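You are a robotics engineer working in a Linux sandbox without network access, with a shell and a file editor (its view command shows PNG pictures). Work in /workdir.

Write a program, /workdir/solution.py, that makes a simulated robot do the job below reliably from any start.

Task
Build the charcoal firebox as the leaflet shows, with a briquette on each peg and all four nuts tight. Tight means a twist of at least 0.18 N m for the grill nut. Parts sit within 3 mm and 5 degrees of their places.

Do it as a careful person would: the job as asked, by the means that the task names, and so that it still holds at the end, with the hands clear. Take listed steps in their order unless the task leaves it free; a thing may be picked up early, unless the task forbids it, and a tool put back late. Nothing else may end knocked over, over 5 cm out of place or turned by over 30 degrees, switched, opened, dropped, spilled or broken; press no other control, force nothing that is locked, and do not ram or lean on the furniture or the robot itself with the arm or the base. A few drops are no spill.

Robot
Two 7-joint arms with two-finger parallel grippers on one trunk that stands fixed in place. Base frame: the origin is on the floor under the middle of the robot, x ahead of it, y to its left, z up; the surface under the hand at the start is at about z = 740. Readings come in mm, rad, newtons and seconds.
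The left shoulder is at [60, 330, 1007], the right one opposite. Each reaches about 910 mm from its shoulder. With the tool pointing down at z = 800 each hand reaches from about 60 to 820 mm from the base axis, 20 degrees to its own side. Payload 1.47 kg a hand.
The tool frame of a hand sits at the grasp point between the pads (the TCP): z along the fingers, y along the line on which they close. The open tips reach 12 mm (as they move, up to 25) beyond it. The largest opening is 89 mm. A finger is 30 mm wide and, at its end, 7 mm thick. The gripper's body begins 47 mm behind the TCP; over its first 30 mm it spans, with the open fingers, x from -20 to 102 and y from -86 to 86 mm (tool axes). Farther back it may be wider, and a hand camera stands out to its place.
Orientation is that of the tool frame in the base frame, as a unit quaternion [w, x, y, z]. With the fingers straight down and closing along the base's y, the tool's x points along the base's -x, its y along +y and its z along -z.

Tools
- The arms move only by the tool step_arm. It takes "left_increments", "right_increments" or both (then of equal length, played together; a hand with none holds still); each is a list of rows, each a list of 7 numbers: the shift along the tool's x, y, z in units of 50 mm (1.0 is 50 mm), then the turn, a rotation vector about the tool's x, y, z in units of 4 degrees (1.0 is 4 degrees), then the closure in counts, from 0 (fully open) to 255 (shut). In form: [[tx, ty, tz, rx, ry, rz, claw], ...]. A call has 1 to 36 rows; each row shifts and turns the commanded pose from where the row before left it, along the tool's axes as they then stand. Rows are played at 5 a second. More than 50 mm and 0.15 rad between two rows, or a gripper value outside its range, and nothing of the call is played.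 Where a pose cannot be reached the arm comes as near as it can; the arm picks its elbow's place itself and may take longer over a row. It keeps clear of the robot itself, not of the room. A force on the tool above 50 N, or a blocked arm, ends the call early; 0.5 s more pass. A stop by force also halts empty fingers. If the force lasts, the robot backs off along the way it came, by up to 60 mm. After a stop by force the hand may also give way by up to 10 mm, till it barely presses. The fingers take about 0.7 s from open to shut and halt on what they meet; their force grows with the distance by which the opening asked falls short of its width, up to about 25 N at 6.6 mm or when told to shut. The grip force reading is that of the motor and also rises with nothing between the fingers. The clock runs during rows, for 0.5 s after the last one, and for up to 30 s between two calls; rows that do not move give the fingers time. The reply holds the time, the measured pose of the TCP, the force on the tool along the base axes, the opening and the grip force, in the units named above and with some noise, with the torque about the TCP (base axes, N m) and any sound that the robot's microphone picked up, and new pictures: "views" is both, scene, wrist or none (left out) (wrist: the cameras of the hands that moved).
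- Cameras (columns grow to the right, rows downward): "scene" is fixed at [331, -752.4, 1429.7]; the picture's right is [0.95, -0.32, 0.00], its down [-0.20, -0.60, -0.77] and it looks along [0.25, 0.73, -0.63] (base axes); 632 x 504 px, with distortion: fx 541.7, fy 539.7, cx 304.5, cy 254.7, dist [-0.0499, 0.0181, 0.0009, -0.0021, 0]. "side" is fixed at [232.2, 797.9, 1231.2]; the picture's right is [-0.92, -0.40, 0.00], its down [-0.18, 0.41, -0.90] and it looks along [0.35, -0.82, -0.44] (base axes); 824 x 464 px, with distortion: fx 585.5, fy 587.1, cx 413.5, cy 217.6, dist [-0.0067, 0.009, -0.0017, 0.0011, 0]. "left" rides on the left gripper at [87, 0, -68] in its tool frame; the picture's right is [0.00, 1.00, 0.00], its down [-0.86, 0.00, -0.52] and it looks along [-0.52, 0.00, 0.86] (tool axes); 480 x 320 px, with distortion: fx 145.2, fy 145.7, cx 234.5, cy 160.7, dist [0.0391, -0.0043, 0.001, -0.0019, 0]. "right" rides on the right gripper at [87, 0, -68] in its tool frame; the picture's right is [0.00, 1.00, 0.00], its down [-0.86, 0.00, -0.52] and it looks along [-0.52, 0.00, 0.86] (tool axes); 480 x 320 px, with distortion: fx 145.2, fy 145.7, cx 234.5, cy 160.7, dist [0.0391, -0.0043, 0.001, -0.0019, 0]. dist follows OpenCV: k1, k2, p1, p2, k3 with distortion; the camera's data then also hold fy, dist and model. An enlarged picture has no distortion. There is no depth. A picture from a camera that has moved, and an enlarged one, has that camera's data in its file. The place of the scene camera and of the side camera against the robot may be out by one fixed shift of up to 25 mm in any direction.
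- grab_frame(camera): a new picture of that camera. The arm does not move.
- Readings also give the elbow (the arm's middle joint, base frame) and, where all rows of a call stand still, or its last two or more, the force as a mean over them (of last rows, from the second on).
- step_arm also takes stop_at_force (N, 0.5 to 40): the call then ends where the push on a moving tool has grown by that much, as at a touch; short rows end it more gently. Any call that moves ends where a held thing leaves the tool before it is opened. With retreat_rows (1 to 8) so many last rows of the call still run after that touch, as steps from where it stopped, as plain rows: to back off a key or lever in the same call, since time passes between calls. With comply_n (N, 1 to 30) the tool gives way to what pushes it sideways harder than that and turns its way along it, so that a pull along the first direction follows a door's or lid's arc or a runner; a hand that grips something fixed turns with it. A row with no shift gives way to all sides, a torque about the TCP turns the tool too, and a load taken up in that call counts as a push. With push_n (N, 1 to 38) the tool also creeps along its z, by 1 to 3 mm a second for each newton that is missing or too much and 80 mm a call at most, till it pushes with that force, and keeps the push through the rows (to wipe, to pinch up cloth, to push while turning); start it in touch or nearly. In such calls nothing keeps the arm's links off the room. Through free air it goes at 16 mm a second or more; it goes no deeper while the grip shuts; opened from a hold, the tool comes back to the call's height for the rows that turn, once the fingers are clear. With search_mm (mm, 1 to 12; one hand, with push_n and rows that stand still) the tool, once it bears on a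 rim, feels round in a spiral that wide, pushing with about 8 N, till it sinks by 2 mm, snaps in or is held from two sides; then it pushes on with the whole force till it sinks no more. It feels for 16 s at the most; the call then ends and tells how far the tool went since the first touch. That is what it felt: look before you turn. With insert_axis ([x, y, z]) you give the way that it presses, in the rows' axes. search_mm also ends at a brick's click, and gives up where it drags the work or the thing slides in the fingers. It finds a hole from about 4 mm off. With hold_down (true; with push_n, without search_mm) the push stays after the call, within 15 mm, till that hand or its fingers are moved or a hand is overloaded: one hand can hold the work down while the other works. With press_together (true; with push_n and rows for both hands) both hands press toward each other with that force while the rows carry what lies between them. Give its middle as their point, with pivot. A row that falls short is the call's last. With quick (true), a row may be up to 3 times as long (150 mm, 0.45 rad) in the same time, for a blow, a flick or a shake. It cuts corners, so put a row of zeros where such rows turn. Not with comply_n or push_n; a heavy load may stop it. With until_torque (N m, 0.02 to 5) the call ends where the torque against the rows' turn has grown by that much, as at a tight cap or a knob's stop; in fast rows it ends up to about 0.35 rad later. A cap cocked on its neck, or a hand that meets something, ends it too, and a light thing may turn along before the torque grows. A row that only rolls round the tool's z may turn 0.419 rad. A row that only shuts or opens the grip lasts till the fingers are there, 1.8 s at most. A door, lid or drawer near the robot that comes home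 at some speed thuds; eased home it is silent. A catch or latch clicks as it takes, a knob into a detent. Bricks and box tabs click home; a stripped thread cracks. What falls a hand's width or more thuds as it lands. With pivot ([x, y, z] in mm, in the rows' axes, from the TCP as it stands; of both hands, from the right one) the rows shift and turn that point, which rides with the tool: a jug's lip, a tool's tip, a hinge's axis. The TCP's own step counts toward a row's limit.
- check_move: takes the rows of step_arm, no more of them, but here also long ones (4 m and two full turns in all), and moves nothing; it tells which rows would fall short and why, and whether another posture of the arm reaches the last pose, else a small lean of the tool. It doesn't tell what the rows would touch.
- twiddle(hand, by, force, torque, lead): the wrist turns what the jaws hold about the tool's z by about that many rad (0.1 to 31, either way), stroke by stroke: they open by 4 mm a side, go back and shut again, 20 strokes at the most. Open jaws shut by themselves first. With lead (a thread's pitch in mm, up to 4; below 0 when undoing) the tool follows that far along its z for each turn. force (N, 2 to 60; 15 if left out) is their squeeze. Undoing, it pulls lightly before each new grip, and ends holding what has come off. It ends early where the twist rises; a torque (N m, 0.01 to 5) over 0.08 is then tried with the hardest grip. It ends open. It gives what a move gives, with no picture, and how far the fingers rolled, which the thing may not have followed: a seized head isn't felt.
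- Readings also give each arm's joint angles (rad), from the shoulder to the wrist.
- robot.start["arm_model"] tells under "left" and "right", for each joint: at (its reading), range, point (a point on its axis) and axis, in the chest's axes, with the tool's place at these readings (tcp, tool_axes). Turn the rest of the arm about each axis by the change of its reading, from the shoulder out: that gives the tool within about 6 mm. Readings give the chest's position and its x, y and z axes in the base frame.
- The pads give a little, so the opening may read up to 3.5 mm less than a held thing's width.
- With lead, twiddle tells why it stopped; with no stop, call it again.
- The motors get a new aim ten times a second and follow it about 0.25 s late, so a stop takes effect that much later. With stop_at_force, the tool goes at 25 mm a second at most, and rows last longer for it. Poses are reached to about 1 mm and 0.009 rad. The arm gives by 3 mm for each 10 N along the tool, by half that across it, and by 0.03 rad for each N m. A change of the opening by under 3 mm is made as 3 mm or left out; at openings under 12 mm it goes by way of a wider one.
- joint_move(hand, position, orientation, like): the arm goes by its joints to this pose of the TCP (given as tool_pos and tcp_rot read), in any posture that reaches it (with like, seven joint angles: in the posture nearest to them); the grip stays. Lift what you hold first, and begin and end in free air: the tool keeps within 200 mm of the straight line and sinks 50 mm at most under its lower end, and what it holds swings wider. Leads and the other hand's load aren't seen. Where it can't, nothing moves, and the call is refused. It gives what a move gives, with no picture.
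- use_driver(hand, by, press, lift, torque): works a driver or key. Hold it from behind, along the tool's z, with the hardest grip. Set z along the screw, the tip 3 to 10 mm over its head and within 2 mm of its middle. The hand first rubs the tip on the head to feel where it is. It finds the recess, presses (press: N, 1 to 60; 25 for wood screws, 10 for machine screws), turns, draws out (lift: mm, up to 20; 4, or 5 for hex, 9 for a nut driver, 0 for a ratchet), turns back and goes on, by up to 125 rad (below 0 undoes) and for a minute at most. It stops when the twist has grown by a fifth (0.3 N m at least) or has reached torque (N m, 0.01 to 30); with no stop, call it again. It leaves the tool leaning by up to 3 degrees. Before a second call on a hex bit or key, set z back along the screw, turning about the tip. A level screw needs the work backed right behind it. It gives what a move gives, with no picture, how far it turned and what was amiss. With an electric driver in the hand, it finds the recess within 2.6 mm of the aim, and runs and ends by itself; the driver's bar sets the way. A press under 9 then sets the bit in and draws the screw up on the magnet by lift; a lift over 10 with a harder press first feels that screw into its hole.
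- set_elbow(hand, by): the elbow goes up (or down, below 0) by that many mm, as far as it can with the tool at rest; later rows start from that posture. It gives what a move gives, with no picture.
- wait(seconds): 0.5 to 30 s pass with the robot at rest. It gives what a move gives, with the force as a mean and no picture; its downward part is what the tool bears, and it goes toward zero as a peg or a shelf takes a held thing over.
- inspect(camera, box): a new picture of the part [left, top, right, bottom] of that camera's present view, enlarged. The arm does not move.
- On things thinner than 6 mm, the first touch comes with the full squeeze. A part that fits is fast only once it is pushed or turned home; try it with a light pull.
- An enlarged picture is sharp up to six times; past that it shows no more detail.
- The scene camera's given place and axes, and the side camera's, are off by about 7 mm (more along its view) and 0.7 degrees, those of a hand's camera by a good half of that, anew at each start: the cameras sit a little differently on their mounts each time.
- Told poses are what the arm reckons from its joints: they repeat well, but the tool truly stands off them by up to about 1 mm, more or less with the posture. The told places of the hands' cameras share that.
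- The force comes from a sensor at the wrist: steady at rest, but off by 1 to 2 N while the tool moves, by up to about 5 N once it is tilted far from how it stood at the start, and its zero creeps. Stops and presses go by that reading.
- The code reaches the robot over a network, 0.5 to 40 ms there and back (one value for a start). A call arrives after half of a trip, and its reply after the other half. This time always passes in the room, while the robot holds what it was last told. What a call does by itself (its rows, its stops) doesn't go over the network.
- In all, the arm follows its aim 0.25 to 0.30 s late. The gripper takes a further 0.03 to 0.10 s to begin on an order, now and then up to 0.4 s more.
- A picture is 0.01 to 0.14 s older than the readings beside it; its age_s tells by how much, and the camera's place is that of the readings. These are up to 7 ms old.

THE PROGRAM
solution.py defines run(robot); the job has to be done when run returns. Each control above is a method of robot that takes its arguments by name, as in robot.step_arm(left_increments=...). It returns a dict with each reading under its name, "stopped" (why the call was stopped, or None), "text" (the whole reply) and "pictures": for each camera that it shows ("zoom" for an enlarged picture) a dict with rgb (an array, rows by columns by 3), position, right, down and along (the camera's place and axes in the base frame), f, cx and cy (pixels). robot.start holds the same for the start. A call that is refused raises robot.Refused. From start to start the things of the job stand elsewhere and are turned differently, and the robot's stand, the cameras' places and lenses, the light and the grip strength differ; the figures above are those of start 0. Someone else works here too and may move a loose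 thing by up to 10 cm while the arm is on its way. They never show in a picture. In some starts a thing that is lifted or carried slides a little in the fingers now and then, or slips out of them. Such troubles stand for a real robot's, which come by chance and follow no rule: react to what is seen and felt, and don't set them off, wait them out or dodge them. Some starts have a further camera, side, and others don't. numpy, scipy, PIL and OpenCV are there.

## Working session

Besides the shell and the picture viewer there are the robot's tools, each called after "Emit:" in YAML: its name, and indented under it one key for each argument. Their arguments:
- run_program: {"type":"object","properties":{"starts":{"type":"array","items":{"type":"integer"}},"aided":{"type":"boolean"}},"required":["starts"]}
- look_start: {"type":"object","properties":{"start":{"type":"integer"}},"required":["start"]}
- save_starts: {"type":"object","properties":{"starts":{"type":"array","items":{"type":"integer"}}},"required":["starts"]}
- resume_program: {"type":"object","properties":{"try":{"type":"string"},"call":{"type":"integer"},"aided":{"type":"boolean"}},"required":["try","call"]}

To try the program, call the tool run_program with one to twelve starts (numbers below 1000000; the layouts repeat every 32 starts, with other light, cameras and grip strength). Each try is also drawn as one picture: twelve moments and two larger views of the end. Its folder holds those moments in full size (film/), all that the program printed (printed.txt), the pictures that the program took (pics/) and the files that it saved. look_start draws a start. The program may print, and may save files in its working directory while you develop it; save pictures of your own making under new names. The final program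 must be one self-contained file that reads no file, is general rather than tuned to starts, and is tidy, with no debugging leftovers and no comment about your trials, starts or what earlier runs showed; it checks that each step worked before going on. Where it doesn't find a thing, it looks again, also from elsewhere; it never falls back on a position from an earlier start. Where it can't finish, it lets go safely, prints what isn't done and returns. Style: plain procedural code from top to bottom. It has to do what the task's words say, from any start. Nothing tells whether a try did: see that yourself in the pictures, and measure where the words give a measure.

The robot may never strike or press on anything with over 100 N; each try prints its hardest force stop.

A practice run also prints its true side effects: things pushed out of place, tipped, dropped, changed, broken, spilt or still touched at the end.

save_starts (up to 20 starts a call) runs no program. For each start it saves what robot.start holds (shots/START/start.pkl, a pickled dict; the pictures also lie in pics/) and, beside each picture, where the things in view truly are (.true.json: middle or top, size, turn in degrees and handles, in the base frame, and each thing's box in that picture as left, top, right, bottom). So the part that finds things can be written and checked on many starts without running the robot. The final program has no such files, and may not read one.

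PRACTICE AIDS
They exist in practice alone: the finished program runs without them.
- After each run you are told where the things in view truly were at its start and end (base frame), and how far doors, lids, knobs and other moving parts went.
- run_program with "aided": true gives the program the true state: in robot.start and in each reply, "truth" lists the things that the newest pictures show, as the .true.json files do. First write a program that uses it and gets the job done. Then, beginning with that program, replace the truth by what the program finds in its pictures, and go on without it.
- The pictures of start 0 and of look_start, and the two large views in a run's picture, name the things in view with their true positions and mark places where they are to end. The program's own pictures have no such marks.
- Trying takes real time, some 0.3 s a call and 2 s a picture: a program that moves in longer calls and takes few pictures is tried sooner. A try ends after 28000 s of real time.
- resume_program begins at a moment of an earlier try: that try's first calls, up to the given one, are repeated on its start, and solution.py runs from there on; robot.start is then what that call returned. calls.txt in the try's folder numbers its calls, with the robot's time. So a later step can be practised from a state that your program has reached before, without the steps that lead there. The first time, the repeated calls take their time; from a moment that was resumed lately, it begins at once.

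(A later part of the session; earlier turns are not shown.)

```bash
cd /workdir && cat src/40_arms.py src/45_paths.py
```

```text
# ---------------------------------------------------------------- arms

HANDS = ("left", "right")
OTHER = {"left": "right", "right": "left"}
DOWN = np.diag([-1.0, 1.0, -1.0])
WRIST_BACK, WRIST_OFFSET, ARM_LENGTH = 247.0, 76.0, 648.8
FULL_OPENING, EMPTY = 88.8, 0.9
OUT_OF_REACH = "out of reach"

PALM = joined(plate(vec([-39, -160], [39, -160], [25, -47], [-25, -47]), -52, 52, ""),
              prism(rect(-58, -30, -16, 16), -121, -81, ""), prism(polygon(50, 8), -300, -160, ""),
              plate(vec([30, -126], [42, -126], [113, -86], [100, -64], [72, -77]), -16, 16, ""))

LINK = {}      # the robot and its shoulders
READING = {}   # the newest readings
CLAW = {}      # the closure last asked of each hand
HELD = {}      # the part in each hand; its "grip" is its pose in the tool's frame


class Trouble(Exception):
    """A step did not go as it should."""


class Lost(Trouble):
    """A part is not where it was taken to be; raised with what happened and with the part."""


def command(name, **arguments):
    try:
        reply = getattr(LINK["robot"], name)(**arguments)
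    except LINK["robot"].Refused as refusal:
        raise Trouble(f"a call was refused: {refusal}") from None
    READING.update({key: value for key, value in reply.items() if key != "pictures"})
    for hand, part in HELD.items():
        part["pose"] = tool(hand) @ part["grip"]
    return reply


def tool(hand):
    w, x, y, z = READING[hand + "_tcp_rot"]
    return frame(READING[hand + "_tool_pos"], Rotation.from_quat([x, y, z, w]).as_matrix())


def opening(hand):
    return READING[hand + "_gripper_width"]


def force(hand):
    return vec(*READING[hand + "_wrist_force"])


def check_load(hand):
    if hand in HELD and opening(hand) < max(HELD[hand]["width"] - 7, EMPTY):
        command("wait", seconds=1.0)
        name = HELD[hand]["name"]
        if opening(hand) < EMPTY:
            raise Lost(f"the {name} slipped out of the fingers", HELD.pop(hand))
        HELD[hand]["width"] = opening(hand)
        raise Trouble(f"the {name} has turned in the fingers")


def downward(yaw):
    """The tool pointing down; at yaw 0 its camera is on the robot's side."""
    return rot_z(yaw) @ DOWN


def tip_reach(width):
    """How far the fingertips stand beyond the TCP at this opening."""
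    return math.sqrt(55 ** 2 - (width / 2 - 9) ** 2) - 30


def gripper(width):
    """The hand at this opening as solids in the tool's frame, the four of the fingers first."""
    half, tip = width / 2, tip_reach(width)
    knuckle = 50 + 0.8 * half
    pad = plate(vec([-16, tip - 38], [16, tip - 38], [16, tip - 2], [14, tip], [-14, tip], [-16, tip - 2]),
                half, half + 7, "")
    link = vec([half, tip - 38], [0.6 * half, -55], [0.6 * half, -82], [knuckle, -82],
               [knuckle, tip - 56 - 0.4 * half], [half + 16, tip - 39])
    return joined(twofold(pad, prism(rect(-9, 9, half + 1, half + 13), tip - 45, tip - 10, "")),
                  twofold(placed(plate(link, -15, 15, ""), frame(R=rot_z(90)))), PALM)[1]


def screen(width):
    """What of the hand may hide things in a picture, with a little to spare."""
    return [(planes - (0, 0, 0, 0.6), corners) for planes, corners in gripper(width)[:-1]]


def wrist(hand, T):
    return T[:3, 3] - WRIST_BACK * T[:3, 2] - LINK[hand]


def spare_reach(hand, T):
    """How much farther the arm could stretch at this pose."""
    w = wrist(hand, T)
    along = w @ T[:3, 2]
    return ARM_LENGTH - math.hypot(along, math.sqrt(max(w @ w - along ** 2, 0)) - WRIST_OFFSET)


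def within_reach(hand, T, spare=4.0):
    """The pose, drawn toward the shoulder as far as the arm needs."""
    for _ in range(4):
        short = spare - spare_reach(hand, T)
        if short > 0:
            T = shifted(T, -short * unit(wrist(hand, T) * [1, 1, 0]))
    return T


def lean_and_roll(hand, T):
    """The tool's lean from the vertical, and the last joint's angle counted from its stop."""
    lean = swing(-UP, T[:3, 2])
    yaw = heading((turn(-lean) @ T[:3, :3] @ DOWN)[:, 0])
    return lean, (yaw - heading(wrist(hand, T))) % 360


def can_reach(hand, T, spare=6.0):
    return spare_reach(hand, T) >= spare and 25 < lean_and_roll(hand, T)[1] < 335


def line(hand, A, B, step=45.0):
    """Poses along a straight line, turning the way that keeps the last joint off its stop."""
    (lean_a, roll_a), (lean_b, roll_b) = lean_and_roll(hand, A), lean_and_roll(hand, B)
    if gap(tool(hand), A)[1] < 5:
        joint = 180 + math.degrees(READING[hand + "_joint angles"][6]) * (1 if hand == "left" else -1)
        roll_a = joint + wrap(roll_a - joint)
    yaw_a, yaw_b = roll_a + heading(wrist(hand, A)), roll_b + heading(wrist(hand, B))
    if gap(A, B)[1] < 15:
        yaw_b = yaw_a + wrap(yaw_b - yaw_a)
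    angle = math.hypot(yaw_b - yaw_a, math.degrees(np.linalg.norm(lean_b - lean_a)))
    count = max(1, math.ceil(gap(A, B)[0] / step), math.ceil(angle / 7.8))
    return [within_reach(hand, frame(A[:3, 3] + s * (B[:3, 3] - A[:3, 3]),
                                     turn(lean_a + s * (lean_b - lean_a))
                                     @ downward(yaw_a + s * (yaw_b - yaw_a))), 2.0)
            for s in np.arange(1, count + 1) / count]


def rows_along(start, poses, claw):
    rows = []
    for T in poses:
        distance, angle = gap(start, T)
        parts = max(1, math.ceil(distance / 49), math.ceil(angle / 8.5))
        shift, twist = (T[:3, 3] - start[:3, 3]) / parts, rotvec(start[:3, :3].T @ T[:3, :3]) / parts
        for k in range(parts):
            R = start[:3, :3] @ turn(k * twist)
            rows.append([*map(float, R.T @ shift / 50), *map(float, np.degrees(twist) / 4), claw])
        start = T
    return rows


def still(hand, count=1):
    return [[0.0] * 6 + [CLAW[hand]] for _ in range(count)]


def play(paths, **options):
    """Takes one hand or both through lists of poses; returns why that was stopped, or None."""
    rows = {hand: rows_along(tool(hand), poses, CLAW[hand]) for hand, poses in paths.items()}
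    length = max(len(r) for r in rows.values())
    rows = {hand: r + still(hand, length - len(r)) for hand, r in rows.items()}
    for first in range(0, length, 36):
        reply = command("step_arm", **{h + "_increments": r[first:first + 36] for h, r in rows.items()},
                        **options)
        for hand in HANDS:
            check_load(hand)
        if reply["stopped"] or OUT_OF_REACH in reply["text"]:
            return reply["stopped"] or OUT_OF_REACH
    return None


# ---------------------------------------------------------------- free paths

AMPLE = 30.0
ELBOW_UP = [0.0, -0.7, 0.0, 2.5, 0.0, 1.35, 0.0]   # the joints of a parked arm, roughly


def surroundings(parts):
    """The parts, made ready for clearance()."""
    return [(centre(part), part["radius"], apply(part["pose"], part["cloud"]), solids_of([part])) for part in parts]


def clearance(T, moving, around):
    """The least gap between the solids that ride with pose T and the table or the things around."""
    corners, back = apply(T, corners_of(moving)), inverse(T)
    low, high = corners.min(0) - AMPLE, corners.max(0) + AMPLE
    least = min(AMPLE, corners[:, 2].min() - TABLE)
    for middle, radius, cloud, solids in around:
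        if np.linalg.norm(middle - middle.clip(low, high)) < radius:
            cloud = cloud[((cloud > low) & (cloud < high)).all(1)]
            least = min(least, distances(corners, solids).min(), distances(apply(back, cloud), moving).min(initial=AMPLE))
    return least


def hand_as_thing(T, width, spare=0.0):
    solids = [(planes - (0, 0, 0, spare), corners) for planes, corners in gripper(width)]
    return {"name": "hand", "pose": T, **kind(([], solids), spacing=8.0)}


def obstacles(hand):
    """All that this hand has to keep clear of on its way, the other arm last."""
    other = OTHER[hand]
    begin = LINK[other] + wrist(other, tool(other))
    along = READING[other + "_elbow"] - begin
    forearm = {"name": "hand", "pose": frame(begin, turn(swing(UP, along))),
               **kind(prism(polygon(80, 8), -60, np.linalg.norm(along), ""), spacing=12.0)}
    return without(THINGS, HELD.get(hand)) + [hand_as_thing(tool(other), opening(other), 15.0), forearm]


def riding(hand):
    """The hand and what it holds, as solids in the tool's frame."""
    load = placed_solids(HELD[hand]["solids"], HELD[hand]["grip"]) if hand in HELD else []
    return gripper(opening(hand)) + load


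def route(hand, goal):
    """Poses from here to the goal that touch nothing, straight or over the top; None if there are none."""
    start, moving, around = tool(hand), riding(hand), surroundings(obstacles(hand))
    if clearance(goal, moving, around[-2:]) < min(20.0, clearance(goal, moving, [])):
        return None
    scant = min(15.0, clearance(start, moving, around) - 1, clearance(goal, moving, around) - 1)
    for room, height in itertools.product((AMPLE - 1, 15.0, scant), (0, 830, 870, 910, 950, 990, 1030, 1080)):
        up, over = [within_reach(hand, shifted(T, UP * max(0, height - T[2, 3]))) for T in (start, goal)]
        legs = [(A, B, least) for A, B, least in ((start, up, scant), (up, over, room), (over, goal, scant))
                if max(gap(A, B)) > 0.01]
        if all(clearance(T, moving, around) >= least for A, B, least in legs for T in [A] + line(hand, A, B, 20.0)):
            return [T for A, B, _ in legs for T in line(hand, A, B)] + [goal]
    return None


def parking(hand):
    side = 1 if hand == "left" else -1
    return frame((330, 400 * side, 1010), downward(180 - 20 * side))


def raise_elbow(hand, afresh):
    """Keeps the elbow over the line from shoulder to wrist, where no joint is near its end."""
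    if abs(READING[hand + "_joint angles"][2]) > 0.7:
        command("set_elbow", hand=hand, by=300.0)
        say("elbow", hand, READING[hand + "_joint angles"])
    if afresh or abs(READING[hand + "_joint angles"][2]) > 1.3:
        T = parking(hand)
        play({hand: route(hand, T) or [tool(hand)]})
        if tool(hand)[2, 3] > T[2, 3] - 50:
            with contextlib.suppress(Trouble):
                command("joint_move", hand=hand, position=T[:3, 3].tolist(), like=ELBOW_UP,
                        orientation=np.roll(Rotation.from_matrix(T[:3, :3]).as_quat(), 1).tolist())
            say("reposture", hand, READING[hand + "_joint angles"])


def travel(goals, exactly=True):
    """Takes one hand or both to their goals through free air."""
    for afresh in (False, True):
        for hand in goals:
            raise_elbow(hand, afresh)
        paths = {hand: route(hand, goal) for hand, goal in goals.items()}
        if None in paths.values():
            for hand in set(HANDS) - set(goals):
                play({hand: route(hand, parking(hand)) or [tool(hand)]})
            paths = {hand: route(hand, goal) for hand, goal in goals.items()}
        if None in paths.values():
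            raise Trouble("a hand has no free way")
        stopped = play(paths)
        if stopped != OUT_OF_REACH:
            break
    if stopped not in (None, OUT_OF_REACH):
        raise Trouble(f"a hand was stopped on its way ({stopped})")
    for hand, goal in goals.items():
        if max(gap(tool(hand), goal)) > 3:
            say("off goal", hand, fmt(goal @ frame(R=DOWN)), fmt(tool(hand) @ frame(R=DOWN)), READING[hand + "_joint angles"])
        if exactly and max(gap(tool(hand), goal)) > 8:
            raise Trouble(f"the {hand} hand fell short of its goal")


def direction(azimuth, slant):
    return rot_z(azimuth) @ rot_y(slant) @ UP


def viewpoint(hand, target, wanted, distance, facing=None, avoid=(), seen_through=()):
    """A free pose from which the hand's camera sees the target from near the wanted direction, or None."""
    sight = rot_y(-16) @ UP
    facing = tool(hand) if facing is None else facing
    moving, around = riding(hand), surroundings(obstacles(hand) + list(avoid))
    blockers = solids_of([p for p in without(THINGS, *seen_through) if np.linalg.norm(centre(p) - target) > p["radius"]])
    blockers += placed_solids(gripper(opening(OTHER[hand])), tool(OTHER[hand]))
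    ways = [wanted] + [direction(a, s) for s in (15, 30, 45, 58) for a in range(0, 360, 20)]
    choices = []
    for way, yaw, farther in itertools.product(ways, range(0, 360, 30), (1, 1.3)):
        R = turn(swing(downward(yaw) @ sight, -way)) @ downward(yaw)
        T = frame(target + way * distance * farther - R @ CAMERA[:3, 3], R)
        lean = angle_between(R[:, 2], -UP)
        if lean < 50:
            choices.append((angle_between(way, wanted) + 0.15 * gap(T, facing)[1] + 0.2 * lean + 30 * farther, T))
    for _, T in sorted(choices, key=lambda choice: choice[0]):
        if can_reach(hand, T, 15) and np.hypot(*wrist(hand, T)[:2]) > 200 \
                and not hidden(target[None], apply(T, CAMERA[:3, 3]), blockers)[0] \
                and clearance(T, moving, around) >= 25 and route(hand, T):
            return T
    return None
```

```bash
cd /workdir && cat src/60_grips.py src/70_handling.py
```

```text
# ---------------------------------------------------------------- choosing grips and moves

ACROSS, ALONG = vec(1, 0, 0), vec(0, 1, 0)
HOVER, APPROACH, MOST_LEAN = 45.0, 22.0, 57.0
TABLE_TOP = {"name": "table", "pose": frame()}
SETBACKS = []  # the hands and grips with which the present step has gone wrong


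def grips(width, axis, point, leans, depths, toward=-UP, margin=7.0, cost=0.0):
    """Ways to hold a part: closing along axis, the fingertips so deep beyond the point, at each lean."""
    ways = []
    for lean, side, (rank, depth) in itertools.product(leans, (1, -1), enumerate(depths)):
        y, z = side * axis, turn(math.radians(lean) * axis) @ toward
        pose = frame(vec(*point) + z * (depth - tip_reach(width)), np.c_[np.cross(y, z), y, z])
        ways.append({"holding": pose, "taking": pose, "width": width, "slack": 2.5, "margin": margin,
                     "cost": cost + 3 * rank + 0.1 * abs(lean)})
    return ways


def both_ways(*leans):
    return sorted({sign * lean for lean in leans for sign in (1, -1)}, key=abs)


def panel_grips():
    """A far panel is pinched with the tool askew, and swings into line as it leaves its slot."""
    hinge = frame((0, 0, 80))
    return grips(2, ALONG, (0, 0, 76), both_ways(0, 8, 16, 24), (22, 12), margin=8) + [
        dict(way, taking=hinge @ frame(R=rot_x(skew)) @ inverse(hinge) @ way["holding"], slack=9.0,
             cost=way["cost"] + 10 + abs(skew) / 2)
        for way in grips(2, ALONG, (0, 0, 80), both_ways(0, 12), (8,), margin=9) for skew in both_ways(7, 13, 19)]


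def knob_grips():
    """The slide by its knob, with the fingers just clear of its face."""
    return [way for lean in (15, 30, 5, 45, 60) for way in
            grips(14, ACROSS, vec(0, -3, 40) - rot_x(lean) @ vec(0, 16, 0), (lean,), (0, -3), margin=5)]


GRIPS = {
    "ash pan": grips(2, ALONG, (0, -44, 12), both_ways(0, 8), (6, 4)),
    "grate": grips(78.8, unit(vec(1, 1, 0)), (0, 0, 26), both_ways(0, 10, 20), (10, 6), margin=5),
    "briquette": grips(33, ACROSS, (0, 0, 30), both_ways(0, 10, 20, 30, 40), (9, 4, -1))
    + grips(38, ALONG, (0, 0, 22), both_ways(30, 45, 60, 90), (10, 5), cost=15),
    "post": grips(18, ACROSS, (0, 0, 88), both_ways(0, 8, 16, 24, 32), (22, 14))
    + grips(18, ACROSS, (0, 0, 70), both_ways(45, 55, 90), (4, 1, -2), cost=20),
    "side panel": panel_grips(),
    "front panel": panel_grips(),
    "slide": knob_grips()
    + grips(64, ACROSS, (0, 0, 38), both_ways(0, 25, 45, 55, 65), (8, 5.5, 3), toward=-ALONG, cost=10),
    "grill": grips(43.2, ALONG, (0, 0, 2.5), both_ways(0, 6, 12), (5,), margin=3.2)
    + grips(43.2, ALONG, (0, 19, 2.5), both_ways(0, 6, 12), (5,), margin=3.2, cost=8),
    "nut": grips(25.5, ACROSS, (0, 0, 9), (0, 20, 40, 50, 65, 90, 135, 180), (5, 2), margin=6),
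}

# How each part can be set down on the table, to be taken afresh, and what that costs.
SET_DOWN = {
    "ash pan": [(0, spun(LEVEL, 90, 45))],
    "grate": [(0, spun(LEVEL, 90, 45))],
    "grill": [(0, spun(LEVEL, 180, 45))],
    "briquette": [(0, LEVEL), (20, spun([rot_y(90)], 180, 45))],
    "post": [(0, spun([rot_x(90)], 360, 45))],
    "slide": [(10, spun([rot_x(65)], 360, 45))],
    "nut": [(0, LEVEL), (40, spun([rot_x(90)], 360, 90))],
}


def strain(hand, T, rise):
    """A cost for working at this pose and so far above it; infinite where the arm cannot."""
    lean = math.degrees(math.atan2(math.hypot(T[0, 2], T[1, 2]), -T[2, 2]))
    if lean > MOST_LEAN:
        return math.inf
    spare = min(spare_reach(hand, T), spare_reach(hand, shifted(T, rise * UP)))
    twist = abs(lean_and_roll(hand, T)[1] - 180)
    if spare < 6 or twist > 150 or np.hypot(*wrist(hand, T)[:2]) < 190:
        return math.inf
    return 0.2 * lean + 0.03 * twist + 0.2 * max(0.0, twist - 115) + 0.6 * max(0.0, 25 - spare)


def options_at(part, base, place, rise, cost=0.0):
    """The part at this place on the base, in each of the turns in which it looks the same."""
    return [{"base": base, "place": place @ S, "pose": base["pose"] @ place @ S, "rise": rise, "cost": cost}
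            for S in part["alike"]]


def ranked(hand, grip, options):
    costs = [(o["cost"] + strain(hand, o["pose"] @ grip, o["rise"]), o) for o in options]
    return sorted([pair for pair in costs if pair[0] < math.inf], key=lambda pair: pair[0])


def roomiest(choices, grip, width, margins, around):
    """Of the ranked options, the best that leaves the fingers room: (cost, option, opening)."""
    best = (math.inf, None, None)
    for (cost, option), (rank, margin) in itertools.product(choices, enumerate(margins)):
        if cost + 3 * rank < best[0]:
            T, wide = option["pose"] @ grip, min(max(width + 2 * margin, 13), FULL_OPENING)
            room = min(clearance(T, gripper(wide), around), clearance(T, gripper(width), around),
                       clearance(shifted(T, 15 * UP), gripper(wide), around))
            total = cost + 3 * rank + 5 * max(0.0, 3.5 - room)
            if room > 0.8 and total < best[0]:
                best = (total, option, wide)
    return best


def plan_move(part, goals, hands=HANDS):
    """The best hand and grip to take the part from where it is to one of the goals, or None."""
    around = surroundings(without(THINGS, part.get("stands for", part)))
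    starts = options_at(part, TABLE_TOP, part["pose"], HOVER)
    plan = {"cost": math.inf}
    for way, hand in itertools.product(sorted(GRIPS[part["name"]], key=lambda way: way["cost"]), hands):
        cost = way["cost"] + sum((4 + 8 * (way is failed)) * (hand == by) for by, failed in SETBACKS)
        ends = ranked(hand, way["holding"], goals) if cost < plan["cost"] else []
        begins = ranked(hand, way["taking"], starts) if ends else []
        if not begins or cost + begins[0][0] + ends[0][0] >= plan["cost"]:
            continue
        taking, start, width = roomiest(begins, way["taking"], way["width"],
                                        sorted({way["margin"], min(way["margin"], 4.0)}, reverse=True), around)
        if cost + taking + ends[0][0] < plan["cost"]:
            leaving, goal, _ = roomiest(ends, way["holding"], way["width"], [3.0], around)
            if cost + taking + leaving < plan["cost"]:
                plan = {"cost": cost + taking + leaving, "hand": hand, "way": way, "start": start["pose"],
                        "goal": goal, "opening": width}
    return plan if plan["cost"] < math.inf else None


def free_spot(part, keep_off=()):
    """A bare spot of the table, handy for both arms, with room for the part and a hand around it."""
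    spots = np.array([(x, y, TABLE + 4) for x in range(330, 561, 15) for y in range(-330, 421, 15)], float)
    spots = spots[spots[:, 0] > FIELD[ON_TABLE][:, 0].min() + 80 + part["radius"]]
    others = solids_of(without(THINGS, part) + list(keep_off))
    room = np.min([distances(spots + height * UP, others) for height in (0, 20)], 0) - part["radius"]
    return spots[np.argmax(np.minimum(room, 70) - 0.1 * np.hypot(spots[:, 0] - 400, spots[:, 1]))]


def stopovers(part, keep_off=()):
    """Where the part can be set down between two grips: how it then rests, and how it may be let go."""
    name, spot, stops = part["name"], free_spot(part, keep_off), []
    for cost, turns in SET_DOWN.get(name, []):
        for pose in [resting(name, R, spot, TABLE) for R in turns]:
            stops.append((pose, [option for drop in ((0, 5) if name == "nut" else (0,)) for option in
                                 options_at(part, TABLE_TOP, shifted(pose, drop * UP), 30, cost + drop)]))
    for base, slot in free_slots(name, part):
        stops.append((base["pose"] @ slot, options_at(part, base, slot, 16 + APPROACH)))
    return stops


def next_move(part, goals, hands=HANDS):
    """The first of up to three moves that bring the part to one of the goals, or None."""
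    for moves in (1, 2, 3):
        plan = plan_move(part, goals, hands) or plan_move(part, goals)
        if plan or moves == 3:
            return plan
        onward = [(plan_move({**part, "pose": pose, "stands for": part}, goals), options)
                  for pose, options in stopovers(part)]
        goals = [dict(o, cost=o["cost"] + then["cost"]) for then, options in onward if then for o in options]


# ---------------------------------------------------------------- handling parts

OVERHEAD = rot_y(-16) @ downward(180)
WIDE = [115, 35, 355, 195]


def set_opening(hand, width):
    CLAW[hand] = float(np.clip(round((FULL_OPENING - width) / 0.35), 0, 255))
    command("step_arm", **{hand + "_increments": still(hand)})


def shut(hand):
    CLAW[hand] = 255.0
    command("step_arm", **{hand + "_increments": still(hand, 2)})


def feel(hand, goal, step, limit):
    """Goes straight to the goal in short rows; returns whether a push of so many newtons ended that."""
    stopped = play({hand: line(hand, tool(hand), goal, step)}, stop_at_force=limit)
    say("feel", hand, stopped, np.round(tool(hand)[:3, 3] - goal[:3, 3], 1), force(hand))
    return bool(stopped)


def adjust(hand, goal, points=np.zeros((1, 3)), within=0.3):
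    """Brings points that ride with the tool over their places at the goal; returns whether the way was free."""
    for attempt in range(5):
        here, there = apply(tool(hand), points), apply(goal, points)
        say("adjust", np.round((there - here).mean(0), 2), np.round(np.abs(there - here)[:, :2].max(), 2), np.round(np.degrees(rotvec(goal[:3, :3] @ tool(hand)[:3, :3].T)), 2))
        twist = rotvec(goal[:3, :3] @ tool(hand)[:3, :3].T)
        if np.linalg.norm(twist[:2]) < 0.01:
            twist[:2] = 0
            if np.linalg.norm((there - here)[:, :2], axis=1).max() < within + 0.06 * attempt \
                    and abs((there - here)[:, 2].mean()) < 1.5:
                break
        aim = frame(there.mean(0) - turn(twist) @ here.mean(0), turn(twist)) @ tool(hand)
        if feel(hand, aim, 5.0, 8):
            return False
    return True


def back_off(hand, height):
    play({hand: line(hand, tool(hand), within_reach(hand, shifted(tool(hand), height * UP)), 15.0)})


def come_down(hand, goal):
    """Takes the hand to a pose over its work, the last stretch by feel."""
    travel({hand: shifted(goal, 20 * UP)})
    if feel(hand, goal, 5.0, 7):
        back_off(hand, 25)


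def park(hand):
    travel({hand: parking(hand)})


def make_room(hand, *spots):
    """Sends the other hand away if it is near one of the spots where this hand is to work."""
    other = OTHER[hand]
    side = 1 if other == "left" else -1
    for spot in spots:
        away = tool(other)[:3, 3] - spot
        if np.hypot(*away[:2]) < 260 or away[1] * side < 60:
            park(other)
            return


def views_of(hand, part, directions, distance, facing=None):
    """Pictures of the part by the hand's camera, from as near to each of these directions as it gets."""
    make_room(hand, centre(part))
    pictures = []
    for wanted in directions:
        pose = viewpoint(hand, centre(part), wanted, distance, facing, seen_through=[part])
        if pose is not None:
            travel({hand: pose}, exactly=False)
            pictures.append(photo_of(hand, corners(part), 22))
    if not pictures:
        raise Trouble(f"the {hand} hand finds no place to see the {part['name']} from")
    return pictures


def look_down(spots, height=1140.0):
    """Wide pictures from above; spots gives, for each hand, the point to look down on."""
    travel({hand: within_reach(hand, frame(vec(*spot, height) - OVERHEAD @ CAMERA[:3, 3], OVERHEAD), 15)
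            for hand, spot in spots.items()}, exactly=False)
    return [photo(hand, WIDE) for hand in spots]


def refit(part, pictures):
    """Fits a loose part afresh near its known place; returns whether the pictures show it there."""
    forget(part)
    leans = (0, -2, 2) if "panel" in part["name"] else (0,)
    poses = best_poses(part, [part["pose"] @ frame(R=rot_x(a)) for a in leans], grid(1.5, 6, 6, 3), pictures, 1.5, 2)
    trials = settle(part["name"], poses + [part["pose"]], pictures)
    if part["name"] in MOVABLE:
        trials.append(find_at(part["name"], centre(part), pictures, 12))
    best = best_of(trials, pictures)
    found = is_there(best, pictures)
    THINGS.append(part)
    say("refit", part["name"], [round(t["support"], 2) for t in trials], np.round(centre(best) - centre(part), 1), fmt(best["pose"]))
    show("refit", pictures, [best], [part])
    if found:
        part["pose"] = best["pose"]
    return found


def examine(hand, part, facing):
    """Looks at a loose part closely from two sides; returns the pictures."""
    toward_arm = heading(LINK[hand] - centre(part))
    sides = [direction(toward_arm + 70, 25), direction(toward_arm - 70, 25)]
    if part["name"] == "slide":
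        edge = heading(part["pose"][:3, 0])
        sides = [direction(edge + 90, 45), direction(edge - 90, 45)]
    pictures = views_of(hand, part, sides, 170 + part["radius"], facing)
    if not refit(part, pictures):
        raise Lost(f"the {part['name']} is not where it was", part)
    return pictures


def reach_for(hand, part, grip, pictures=()):
    """Brings the open fingers round the part, after a last look at it from just above."""
    make_room(hand, centre(part))
    come_down(hand, shifted(part["pose"] @ grip, HOVER * UP))
    last = photo_of(hand, corners(part))
    before = part["pose"]
    pictures = [p for p in pictures if p["hand"] == hand] + [last]
    refine(part, doubt(1.5, 1.5 if len(pictures) > 1 else 0.2),
           best_poses(part, [part["pose"]], grid(1.0, 4, 4, 2), [last], 1.0), pictures,
           [1.0] * (len(pictures) - 1) + [0.1])
    say("last look", round(support(part, [last]), 2), np.round(gap(part["pose"], before), 1))
    show("last", [last], [part])
    if support(part, [last]) < 0.33:
        raise Lost(f"the {part['name']} is not under the hand", part)
    grasp = part["pose"] @ grip
    if not adjust(hand, shifted(grasp, (HOVER - 10) * UP), within=0.7) \
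            or feel(hand, shifted(grasp, 5 * UP), 5.0, 7) or feel(hand, grasp, 1.7, 7):
        raise Trouble(f"the fingers met something on their way down to the {part['name']}")


def take(part, plan, pictures):
    """Picks the part up as planned."""
    hand, way = plan["hand"], plan["way"]
    part["pose"] = plan["start"]
    set_opening(hand, plan["opening"])
    reach_for(hand, part, way["taking"], pictures)
    shut(hand)
    say("shut", opening(hand), way["width"])
    if not -3.5 < opening(hand) - way["width"] < way["slack"] or opening(hand) < EMPTY:
        set_opening(hand, plan["opening"])
        raise Trouble(f"the fingers missed the {part['name']}")
    swing_back = (part["pose"] @ (np.eye(4) - way["taking"] @ inverse(way["holding"])))[:3, 3] * (1, 1, 0)
    part.update(grip=inverse(way["holding"]), width=way["width"])
    HELD[hand] = part
    play({hand: [shifted(tool(hand), lift * UP + min(1.0, (lift / 14) ** 2) * swing_back) for lift in range(3, 25, 3)]},
         stop_at_force=18)
    back_off(hand, 25)
    check_grip(hand, [photo_of(hand, corners(part), 25)])


def trust(hand, pictures):
    """How far each camera may stand off its told place, as reckoned from this hand."""
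    return [0.05 if picture["hand"] == hand else 1.0 for picture in pictures]


def in_fingers(hand):
    return doubt((1.5, 0.7, 1.5), (1.0, 1.5, 1.0), tool(hand)[:3, :3])


def swayed(hand, pictures, most, turn_step, shifts, step):
    """The likeliest poses of the held part, if it has turned between the pads by so much and slid by these shifts."""
    part, pad = HELD[hand], tool(hand) @ frame((0, 0, tip_reach(opening(hand)) - 10))
    turned = [pad @ frame(R=rot_y(a)) @ inverse(pad) @ part["pose"] for a in range(-most, most + 1, turn_step)]
    return best_poses(part, turned, shifts @ pad[:3, :3].T, pictures, step)


def check_grip(hand, pictures):
    """Measures how the part sits in the fingers."""
    check_load(hand)
    part = HELD[hand]
    before, pad = part["pose"], tool(hand) @ frame((0, 0, tip_reach(opening(hand)) - 10))
    refine(part, in_fingers(hand), swayed(hand, pictures, 42, 3, grid(1.5, 24, 0, 27), 1.5), pictures, trust(hand, pictures))
    slip = inverse(pad) @ part["pose"] @ inverse(before) @ pad
    say("grip", np.round(slip[:3, 3], 1), np.round(np.degrees(rotvec(slip[:3, :3])), 1), round(part["support"], 2))
    part["grip"] = inverse(tool(hand)) @ part["pose"]
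    show("grip", pictures, [part])


def let_go(hand, margin=3.0):
    part = HELD.pop(hand)
    set_opening(hand, max(part["width"] + 2 * margin, 13))
    back_off(hand, HOVER)
```

```bash
cd /workdir && cat src/80_building.py
```

```text
# ---------------------------------------------------------------- putting parts in

# How far above its seat each part first meets what guides it, and what that is.
ENTRY = {"ash pan": 4, "grate": 7, "briquette": 26, "post": 14, "side panel": 90, "front panel": 90, "slide": 42,
         "grill": 16, "nut": 11.6 - THREAD}
GUIDES = {"grate": "ash pan", "briquette": "grate", "side panel": "post", "front panel": "post",
          "slide": "front panel", "grill": "post", "nut": "post"}
PLATES = ("side panel", "front panel", "slide")
PITCH, TIGHT = 1.0, 0.2
ASIDE = [frame((x, y, 0)) for x, y in ((0, 0), (1.2, 0), (-1.2, 0), (0, 1.2), (0, -1.2))]
ASIDE_OF_PLATES = [frame((0, y, 0), rot_z(a)) for y, a in
                   ((0, 0), (0.6, 0), (-0.6, 0), (0, 0.9), (0, -0.9), (1.2, 0), (-1.2, 0), (1.9, 0), (-1.9, 0))]


def find_firebox_again(hand):
    """Looks from above for the firebox, first around its old place and then all over the table."""
    park(OTHER[hand])
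    spot = centre(hearth())[:2]
    pictures = [p for aside in ((-110, 30), (10, -30)) for p in look_down({hand: spot + aside})]
    keep("firebox", pictures)
    if not find_firebox(pictures) and not any(find_firebox(survey(*manner)) for manner in SURVEYS):
        raise Trouble("the hearth is not to be found")


def find_base_again(hand, base):
    """Lifts the held part away and looks from above for what it is to go into."""
    back_off(hand, HOVER)
    if base is hearth():
        find_firebox_again(OTHER[hand])
    else:
        park(hand)
        rack = named("rack")[0]
        find_again_with_load(rack, look_down({"left": centre(rack)[:2] - (60, 0)}))


def guides_of(name, place):
    reach = {"nut": 10, "side panel": 70, "front panel": 70}.get(name, 100)
    return [part for part in built()
            if part["name"] == GUIDES.get(name) and np.linalg.norm((part["place"] - place)[:2, 3]) < reach]


def guided(pose, guides):
    """The pose, shifted and turned as far as its guides stand off their places."""
    if not guides:
        return pose
    due, found = [], []
    for part in guides:
        top = part["corners"][part["corners"][:, 2] > part["corners"][:, 2].max() - 45]
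        due.append(apply(nearest_alike(part, hearth()["pose"] @ part["place"]), top)[:, :2] @ (1, 1j))
        found.append(apply(part["pose"], top)[:, :2] @ (1, 1j))
    due, found = np.concatenate(due), np.concatenate(found)
    R = rot_z(np.angle(np.vdot(due - due.mean(), found - found.mean()), deg=True))
    return frame(vec(found.mean().real, found.mean().imag, 0) - R @ vec(due.mean().real, due.mean().imag, 0), R) @ pose


def watch(hand, seat, rise):
    """Sets the other hand's camera where it sees this hand's part go in, from its own side."""
    other, part = OTHER[hand], HELD[hand]
    side, T = 1 if other == "left" else -1, seat @ inverse(part["grip"])
    azimuth = side * np.clip(120 + wrap(side * heading(T[:3, 1]) - 120, 180), 75, 140)
    target = apply(seat, part["middle"])
    target[2] = apply(seat, part["corners"])[:, 2].min() + rise - 8
    working = [hand_as_thing(shifted(T, height * UP), part["width"], 10.0) for height in (0, rise, rise + 80)]
    pose = viewpoint(other, target, direction(azimuth, 55), 330, avoid=working, seen_through=built() + [part])
    travel({other: parking(other) if pose is None else pose}, exactly=False)


def locate(base, parts, pictures, hand, least=0.36):
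    """Measures the base, these parts on it and what the hand holds, all against each other.

    Returns whether the pictures show the base near where it was.
    """
    held, astray = [HELD[hand]] if hand in HELD else [], trust(hand, pictures)
    before = base["pose"] = frame(base["pose"][:3, 3], rot_z(heading(base["pose"][:, 0])))
    whole = firebox() if base is hearth() else dict(base, members=[base])
    turned = [before @ frame(R=rot_z(a)) for a in (-1.5, 0, 1.5)]
    poses = best_poses(whole, turned, grid(0.8, 6, 6, 0), pictures, 0.8, keep=2, most=300)
    if refine(whole, doubt((1.5, 1.5, 0.5), (0.1, 0.1, 0.5)), poses, pictures, astray) < least:
        say("base lost", whole["support"]); show("lost", pictures, [whole])
        return False
    base["pose"], seen = whole["pose"], whole["support"]
    follow_hearth()
    for picture in pictures:
        picture.update(told=shifted(picture["told"], picture["shift"]), shift=np.zeros(3))
    near = np.minimum(astray, 0.3)
    for part in parts:
        refine(part, doubt((1, 1, 0.5), 1), best_poses(part, [part["pose"]], grid(0.7, 4, 4, 0), pictures, 0.7),
               pictures, near)
    for part in held:
        refine(part, in_fingers(hand), swayed(hand, pictures, 4, 1, grid(0.7, 3, 1, 3), 0.7), pictures, near)
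    whole = firebox(parts) if base is hearth() else whole
    fit([whole] + parts + held, [doubt((0.7, 0.7, 0.4), (0.1, 0.1, 0.3))] + [doubt((1, 1, 0.5), 1)] * len(parts)
        + [in_fingers(hand)] * len(held), pictures, (2, 1.5, 1, 1), astray)
    base["pose"] = whole["pose"]
    for part in parts:
        part["sits"] = inverse(base["pose"]) @ part["pose"]
    follow_hearth()
    for part in held:
        part["grip"] = inverse(tool(hand)) @ part["pose"]
    say("build", np.round(gap(before, base["pose"]), 2), round(seen, 2), [round(support(p, pictures), 2) for p in parts + held],
        np.round(pictures[-1]["shift"], 1), [np.round((p["sits"] - p["place"])[:3, 3], 1) for p in parts if "place" in p])
    show("build", pictures, [whole] + parts + held)
    return True


def check_room(hand, seat):
    """Makes sure that the hand, as it now holds the part, can bring it to this seat."""
    part = HELD[hand]
    T = seat @ inverse(part["grip"])
    room = clearance(T, gripper(part["width"]), surroundings(without(THINGS, part)))
    say("room", round(room, 1), round(spare_reach(hand, T)))
    if not can_reach(hand, T, 0.0) or room < -0.5:
        raise Trouble(f"the {part['name']} sits badly in the fingers")


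def line_up(hand, goal):
    """Holds the part over its place and measures both by the cameras of both hands.

    Returns the poses in which the part enters its guides and in which it is seated.
    """
    part, base, rise = HELD[hand], goal["base"], goal["rise"]
    guides = guides_of(part["name"], goal["place"]) if base is hearth() else []
    stand_off = frame((0, -8 if part["name"] == "slide" else 0, 0))
    for least in (0.42, 0.37, 0.32):
        seat = base["pose"] @ goal["place"]
        check_room(hand, seat)
        make_room(hand, seat[:3, 3])
        come_down(hand, shifted(seat, rise * UP) @ stand_off @ inverse(part["grip"]))
        watch(hand, seat, rise)
        mouth = apply(seat, part["middle"])
        mouth[2] = corners(part)[:, 2].min() - APPROACH
        pictures = [photo_of(h, np.r_[corners(part), mouth + grid(45, 45, 45, 0)]) for h in (hand, OTHER[hand])]
        check_grip(hand, pictures)
        if locate(base, guides, pictures, hand, least if base is hearth() else 0.3):
            seat = base["pose"] @ goal["place"]
            check_room(hand, seat)
            entry = shifted(guided(seat, guides), (rise - APPROACH) * UP)
            return entry, seat if "panel" in part["name"] else guided(seat, guides)
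        find_base_again(hand, base)
    raise Trouble(f"the {base['name']} is not to be seen under the {part['name']}")


def lower(hand, entry, seat):
    """Lowers the held part, trying a little to each side where it meets a rim; returns whether it is seated."""
    part = HELD[hand]
    height = corners(part)[:, 2]
    leading = apply(part["grip"], part["corners"][height < height.min() + 3])
    depth = entry[2, 3] - seat[2, 3]
    for aside in ASIDE_OF_PLATES if part["name"] in PLATES else ASIDE:
        above = shifted(entry @ aside, 3 * UP)
        if not adjust(hand, above @ inverse(part["grip"]), leading) and part["pose"][2, 3] > above[2, 3] + 3:
            return False
        lined_up = inverse(above) @ tool(hand)
        met = feel(hand, shifted(above, -(3 + min(7, depth + 2)) * UP) @ lined_up, 1.2, 5)
        say("peck", aside[:2, 3], round(heading(aside[:, 0]), 1), round(part["pose"][2, 3] - entry[2, 3], 1))
        if part["pose"][2, 3] < entry[2, 3] - min(2.5, depth / 2):
            break
        back_off(hand, above[2, 3] - part["pose"][2, 3])
    else:
        return False
    if not met and depth > 12:
        met = feel(hand, shifted(seat, 4 * UP) @ lined_up, 4.0, 6)
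    if not met and depth > 5:
        feel(hand, shifted(seat, -2 * UP) @ lined_up, 1.0, 6)
    say("short", round(part["pose"][2, 3] - seat[2, 3], 1))
    return part["pose"][2, 3] < seat[2, 3] + 2


def check_seat(hand, part, base, place, pictures):
    """Measures a part that lies near its place; on the hearth it counts as built in only if it sits right."""
    if not locate(base, [part], pictures, hand) or not is_there(part, pictures):
        return False
    distance, angle = misfit(part, base["pose"] @ place)
    say("seat", part["name"], round(support(part, pictures), 2), round(distance, 1), round(angle, 1))
    if distance > 2.7 or angle > (10 if part["name"] == "nut" else 4.5):
        return False
    if base is hearth():
        part.update(place=place, sits=inverse(base["pose"]) @ part["pose"])
    return True


def put_in(hand, goal):
    """Lowers the held part into its place, lets go, and looks how it sits."""
    part = HELD[hand]
    for attempt in range(3):
        if attempt == 2:
            find_base_again(hand, goal["base"])
        entry, seat = line_up(hand, goal)
        if lower(hand, entry, seat):
            let_go(hand)
            part["pose"] = seat
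            check_seat(hand, part, goal["base"], goal["place"], [photo_of(h, corners(part), 30) for h in (hand, OTHER[hand])])
            return
        feel(hand, shifted(tool(hand), max(8.0, entry[2, 3] + 10 - part["pose"][2, 3]) * UP), 4.0, 15)
    raise Trouble(f"the {part['name']} would not go in")


def set_down(hand, goal):
    part = HELD[hand]
    make_room(hand, goal["pose"][:3, 3])
    come_down(hand, shifted(goal["pose"], goal["rise"] * UP) @ inverse(part["grip"]))
    check_grip(hand, [photo_of(hand, corners(part), 25)])
    T = goal["pose"] @ inverse(part["grip"])
    if adjust(hand, shifted(T, 15 * UP), within=1.5) and not feel(hand, shifted(T, 6 * UP), 4.0, 5):
        feel(hand, shifted(T, -1.5 * UP), 1.0, 3)
    let_go(hand, 4.0)


def deliver(hand, goal):
    if goal["base"] is TABLE_TOP:
        set_down(hand, goal)
    else:
        put_in(hand, goal)


def put_back(hand):
    """Frees the hand of a part that it could not put in."""
    part = HELD[hand]
    check_grip(hand, [photo_of(hand, corners(part), 25)])
    grip, around = inverse(part["grip"]), surroundings(without(THINGS, part))
    as_held = resting(part["name"], part["pose"][:3, :3], free_spot(part), TABLE)
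    options = [option for _, options in stopovers(part) for option in options]
    options += options_at(part, TABLE_TOP, as_held, 30, 200)
    goal = roomiest(ranked(hand, grip, options), grip, part["width"], [3.0], around)[1]
    deliver(hand, goal or options[-len(part["alike"])])


def lay_down(hand):
    """Lowers the held part straight down till something bears it, and lets go."""
    feel(hand, shifted(tool(hand), (TABLE - corners(HELD[hand])[:, 2].min()) * UP), 4.0, 4)
    let_go(hand)


def screw_down(hand):
    """Turns the nut between the open fingers till it is tight; returns whether the twist was reached."""
    for lead in (PITCH, PITCH, PITCH, 0.0):
        reply = command("twiddle", hand=hand, by=14.0, lead=lead, torque=TIGHT, force=60.0 if lead == 0 else 15.0)
        say("twiddle", reply["stopped"], reply["text"].split("chest axes")[1].split("\n", 1)[1].replace("\n", " / "))
        if "torque" in (reply["stopped"] or ""):
            reply = command("twiddle", hand=hand, by=1.2, torque=1.3 * TIGHT, force=60.0)
            say("twiddle", reply["stopped"], reply["text"].split("chest axes")[1].split("\n", 1)[1].replace("\n", " / "))
            return True
    return False


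def side_views(hand, part):
    """Pictures of a part on the hearth from two sides."""
    toward_arm = heading(LINK[hand] - centre(part))
    slant = 50 if part["name"] == "nut" else 35
    return views_of(hand, part, [direction(toward_arm + a, slant) for a in (-45, 45)], 180 + 1.5 * part["radius"])


def tighten(nut):
    """Screws down a nut that is set on its stud, and looks whether it went all the way."""
    home = shifted(nut["place"], -THREAD * UP)
    grip = shifted(GRIPS["nut"][0]["holding"], -0.5 * UP)
    upright = options_at(nut, hearth(), shifted(home, (nut["sits"] - home)[:3, 3]), HOVER)
    choices = [(cost + np.linalg.norm(tool(hand)[:3, 3] - centre(nut)) / 20, hand, option["pose"])
               for hand in HANDS for cost, option in ranked(hand, grip, upright)]
    if not choices:
        raise Trouble("no hand gets at the nut")
    _, hand, nut["pose"] = min(choices, key=lambda choice: choice[0])
    park(OTHER[hand])
    set_opening(hand, 36)
    reach_for(hand, nut, grip)
    twisted = screw_down(hand)
    back_off(hand, HOVER)
    pictures = side_views(hand, nut)
    refine(nut, doubt(1.0, 0.2), best_poses(nut, [hearth()["pose"] @ home], grid(0.8, 3, 3, 8), pictures, 0.8), pictures)
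    nut["sits"] = inverse(hearth()["pose"]) @ nut["pose"]
    locate(hearth(), [nut], pictures, hand)
    say("nut", twisted, round(nut["support"], 2), np.round((nut["sits"] - home)[:3, 3], 1))
    if not twisted or gap(nut["sits"], home)[0] > 2.7:
        raise Trouble("a nut is not tight yet")
    nut["tight"] = True
```

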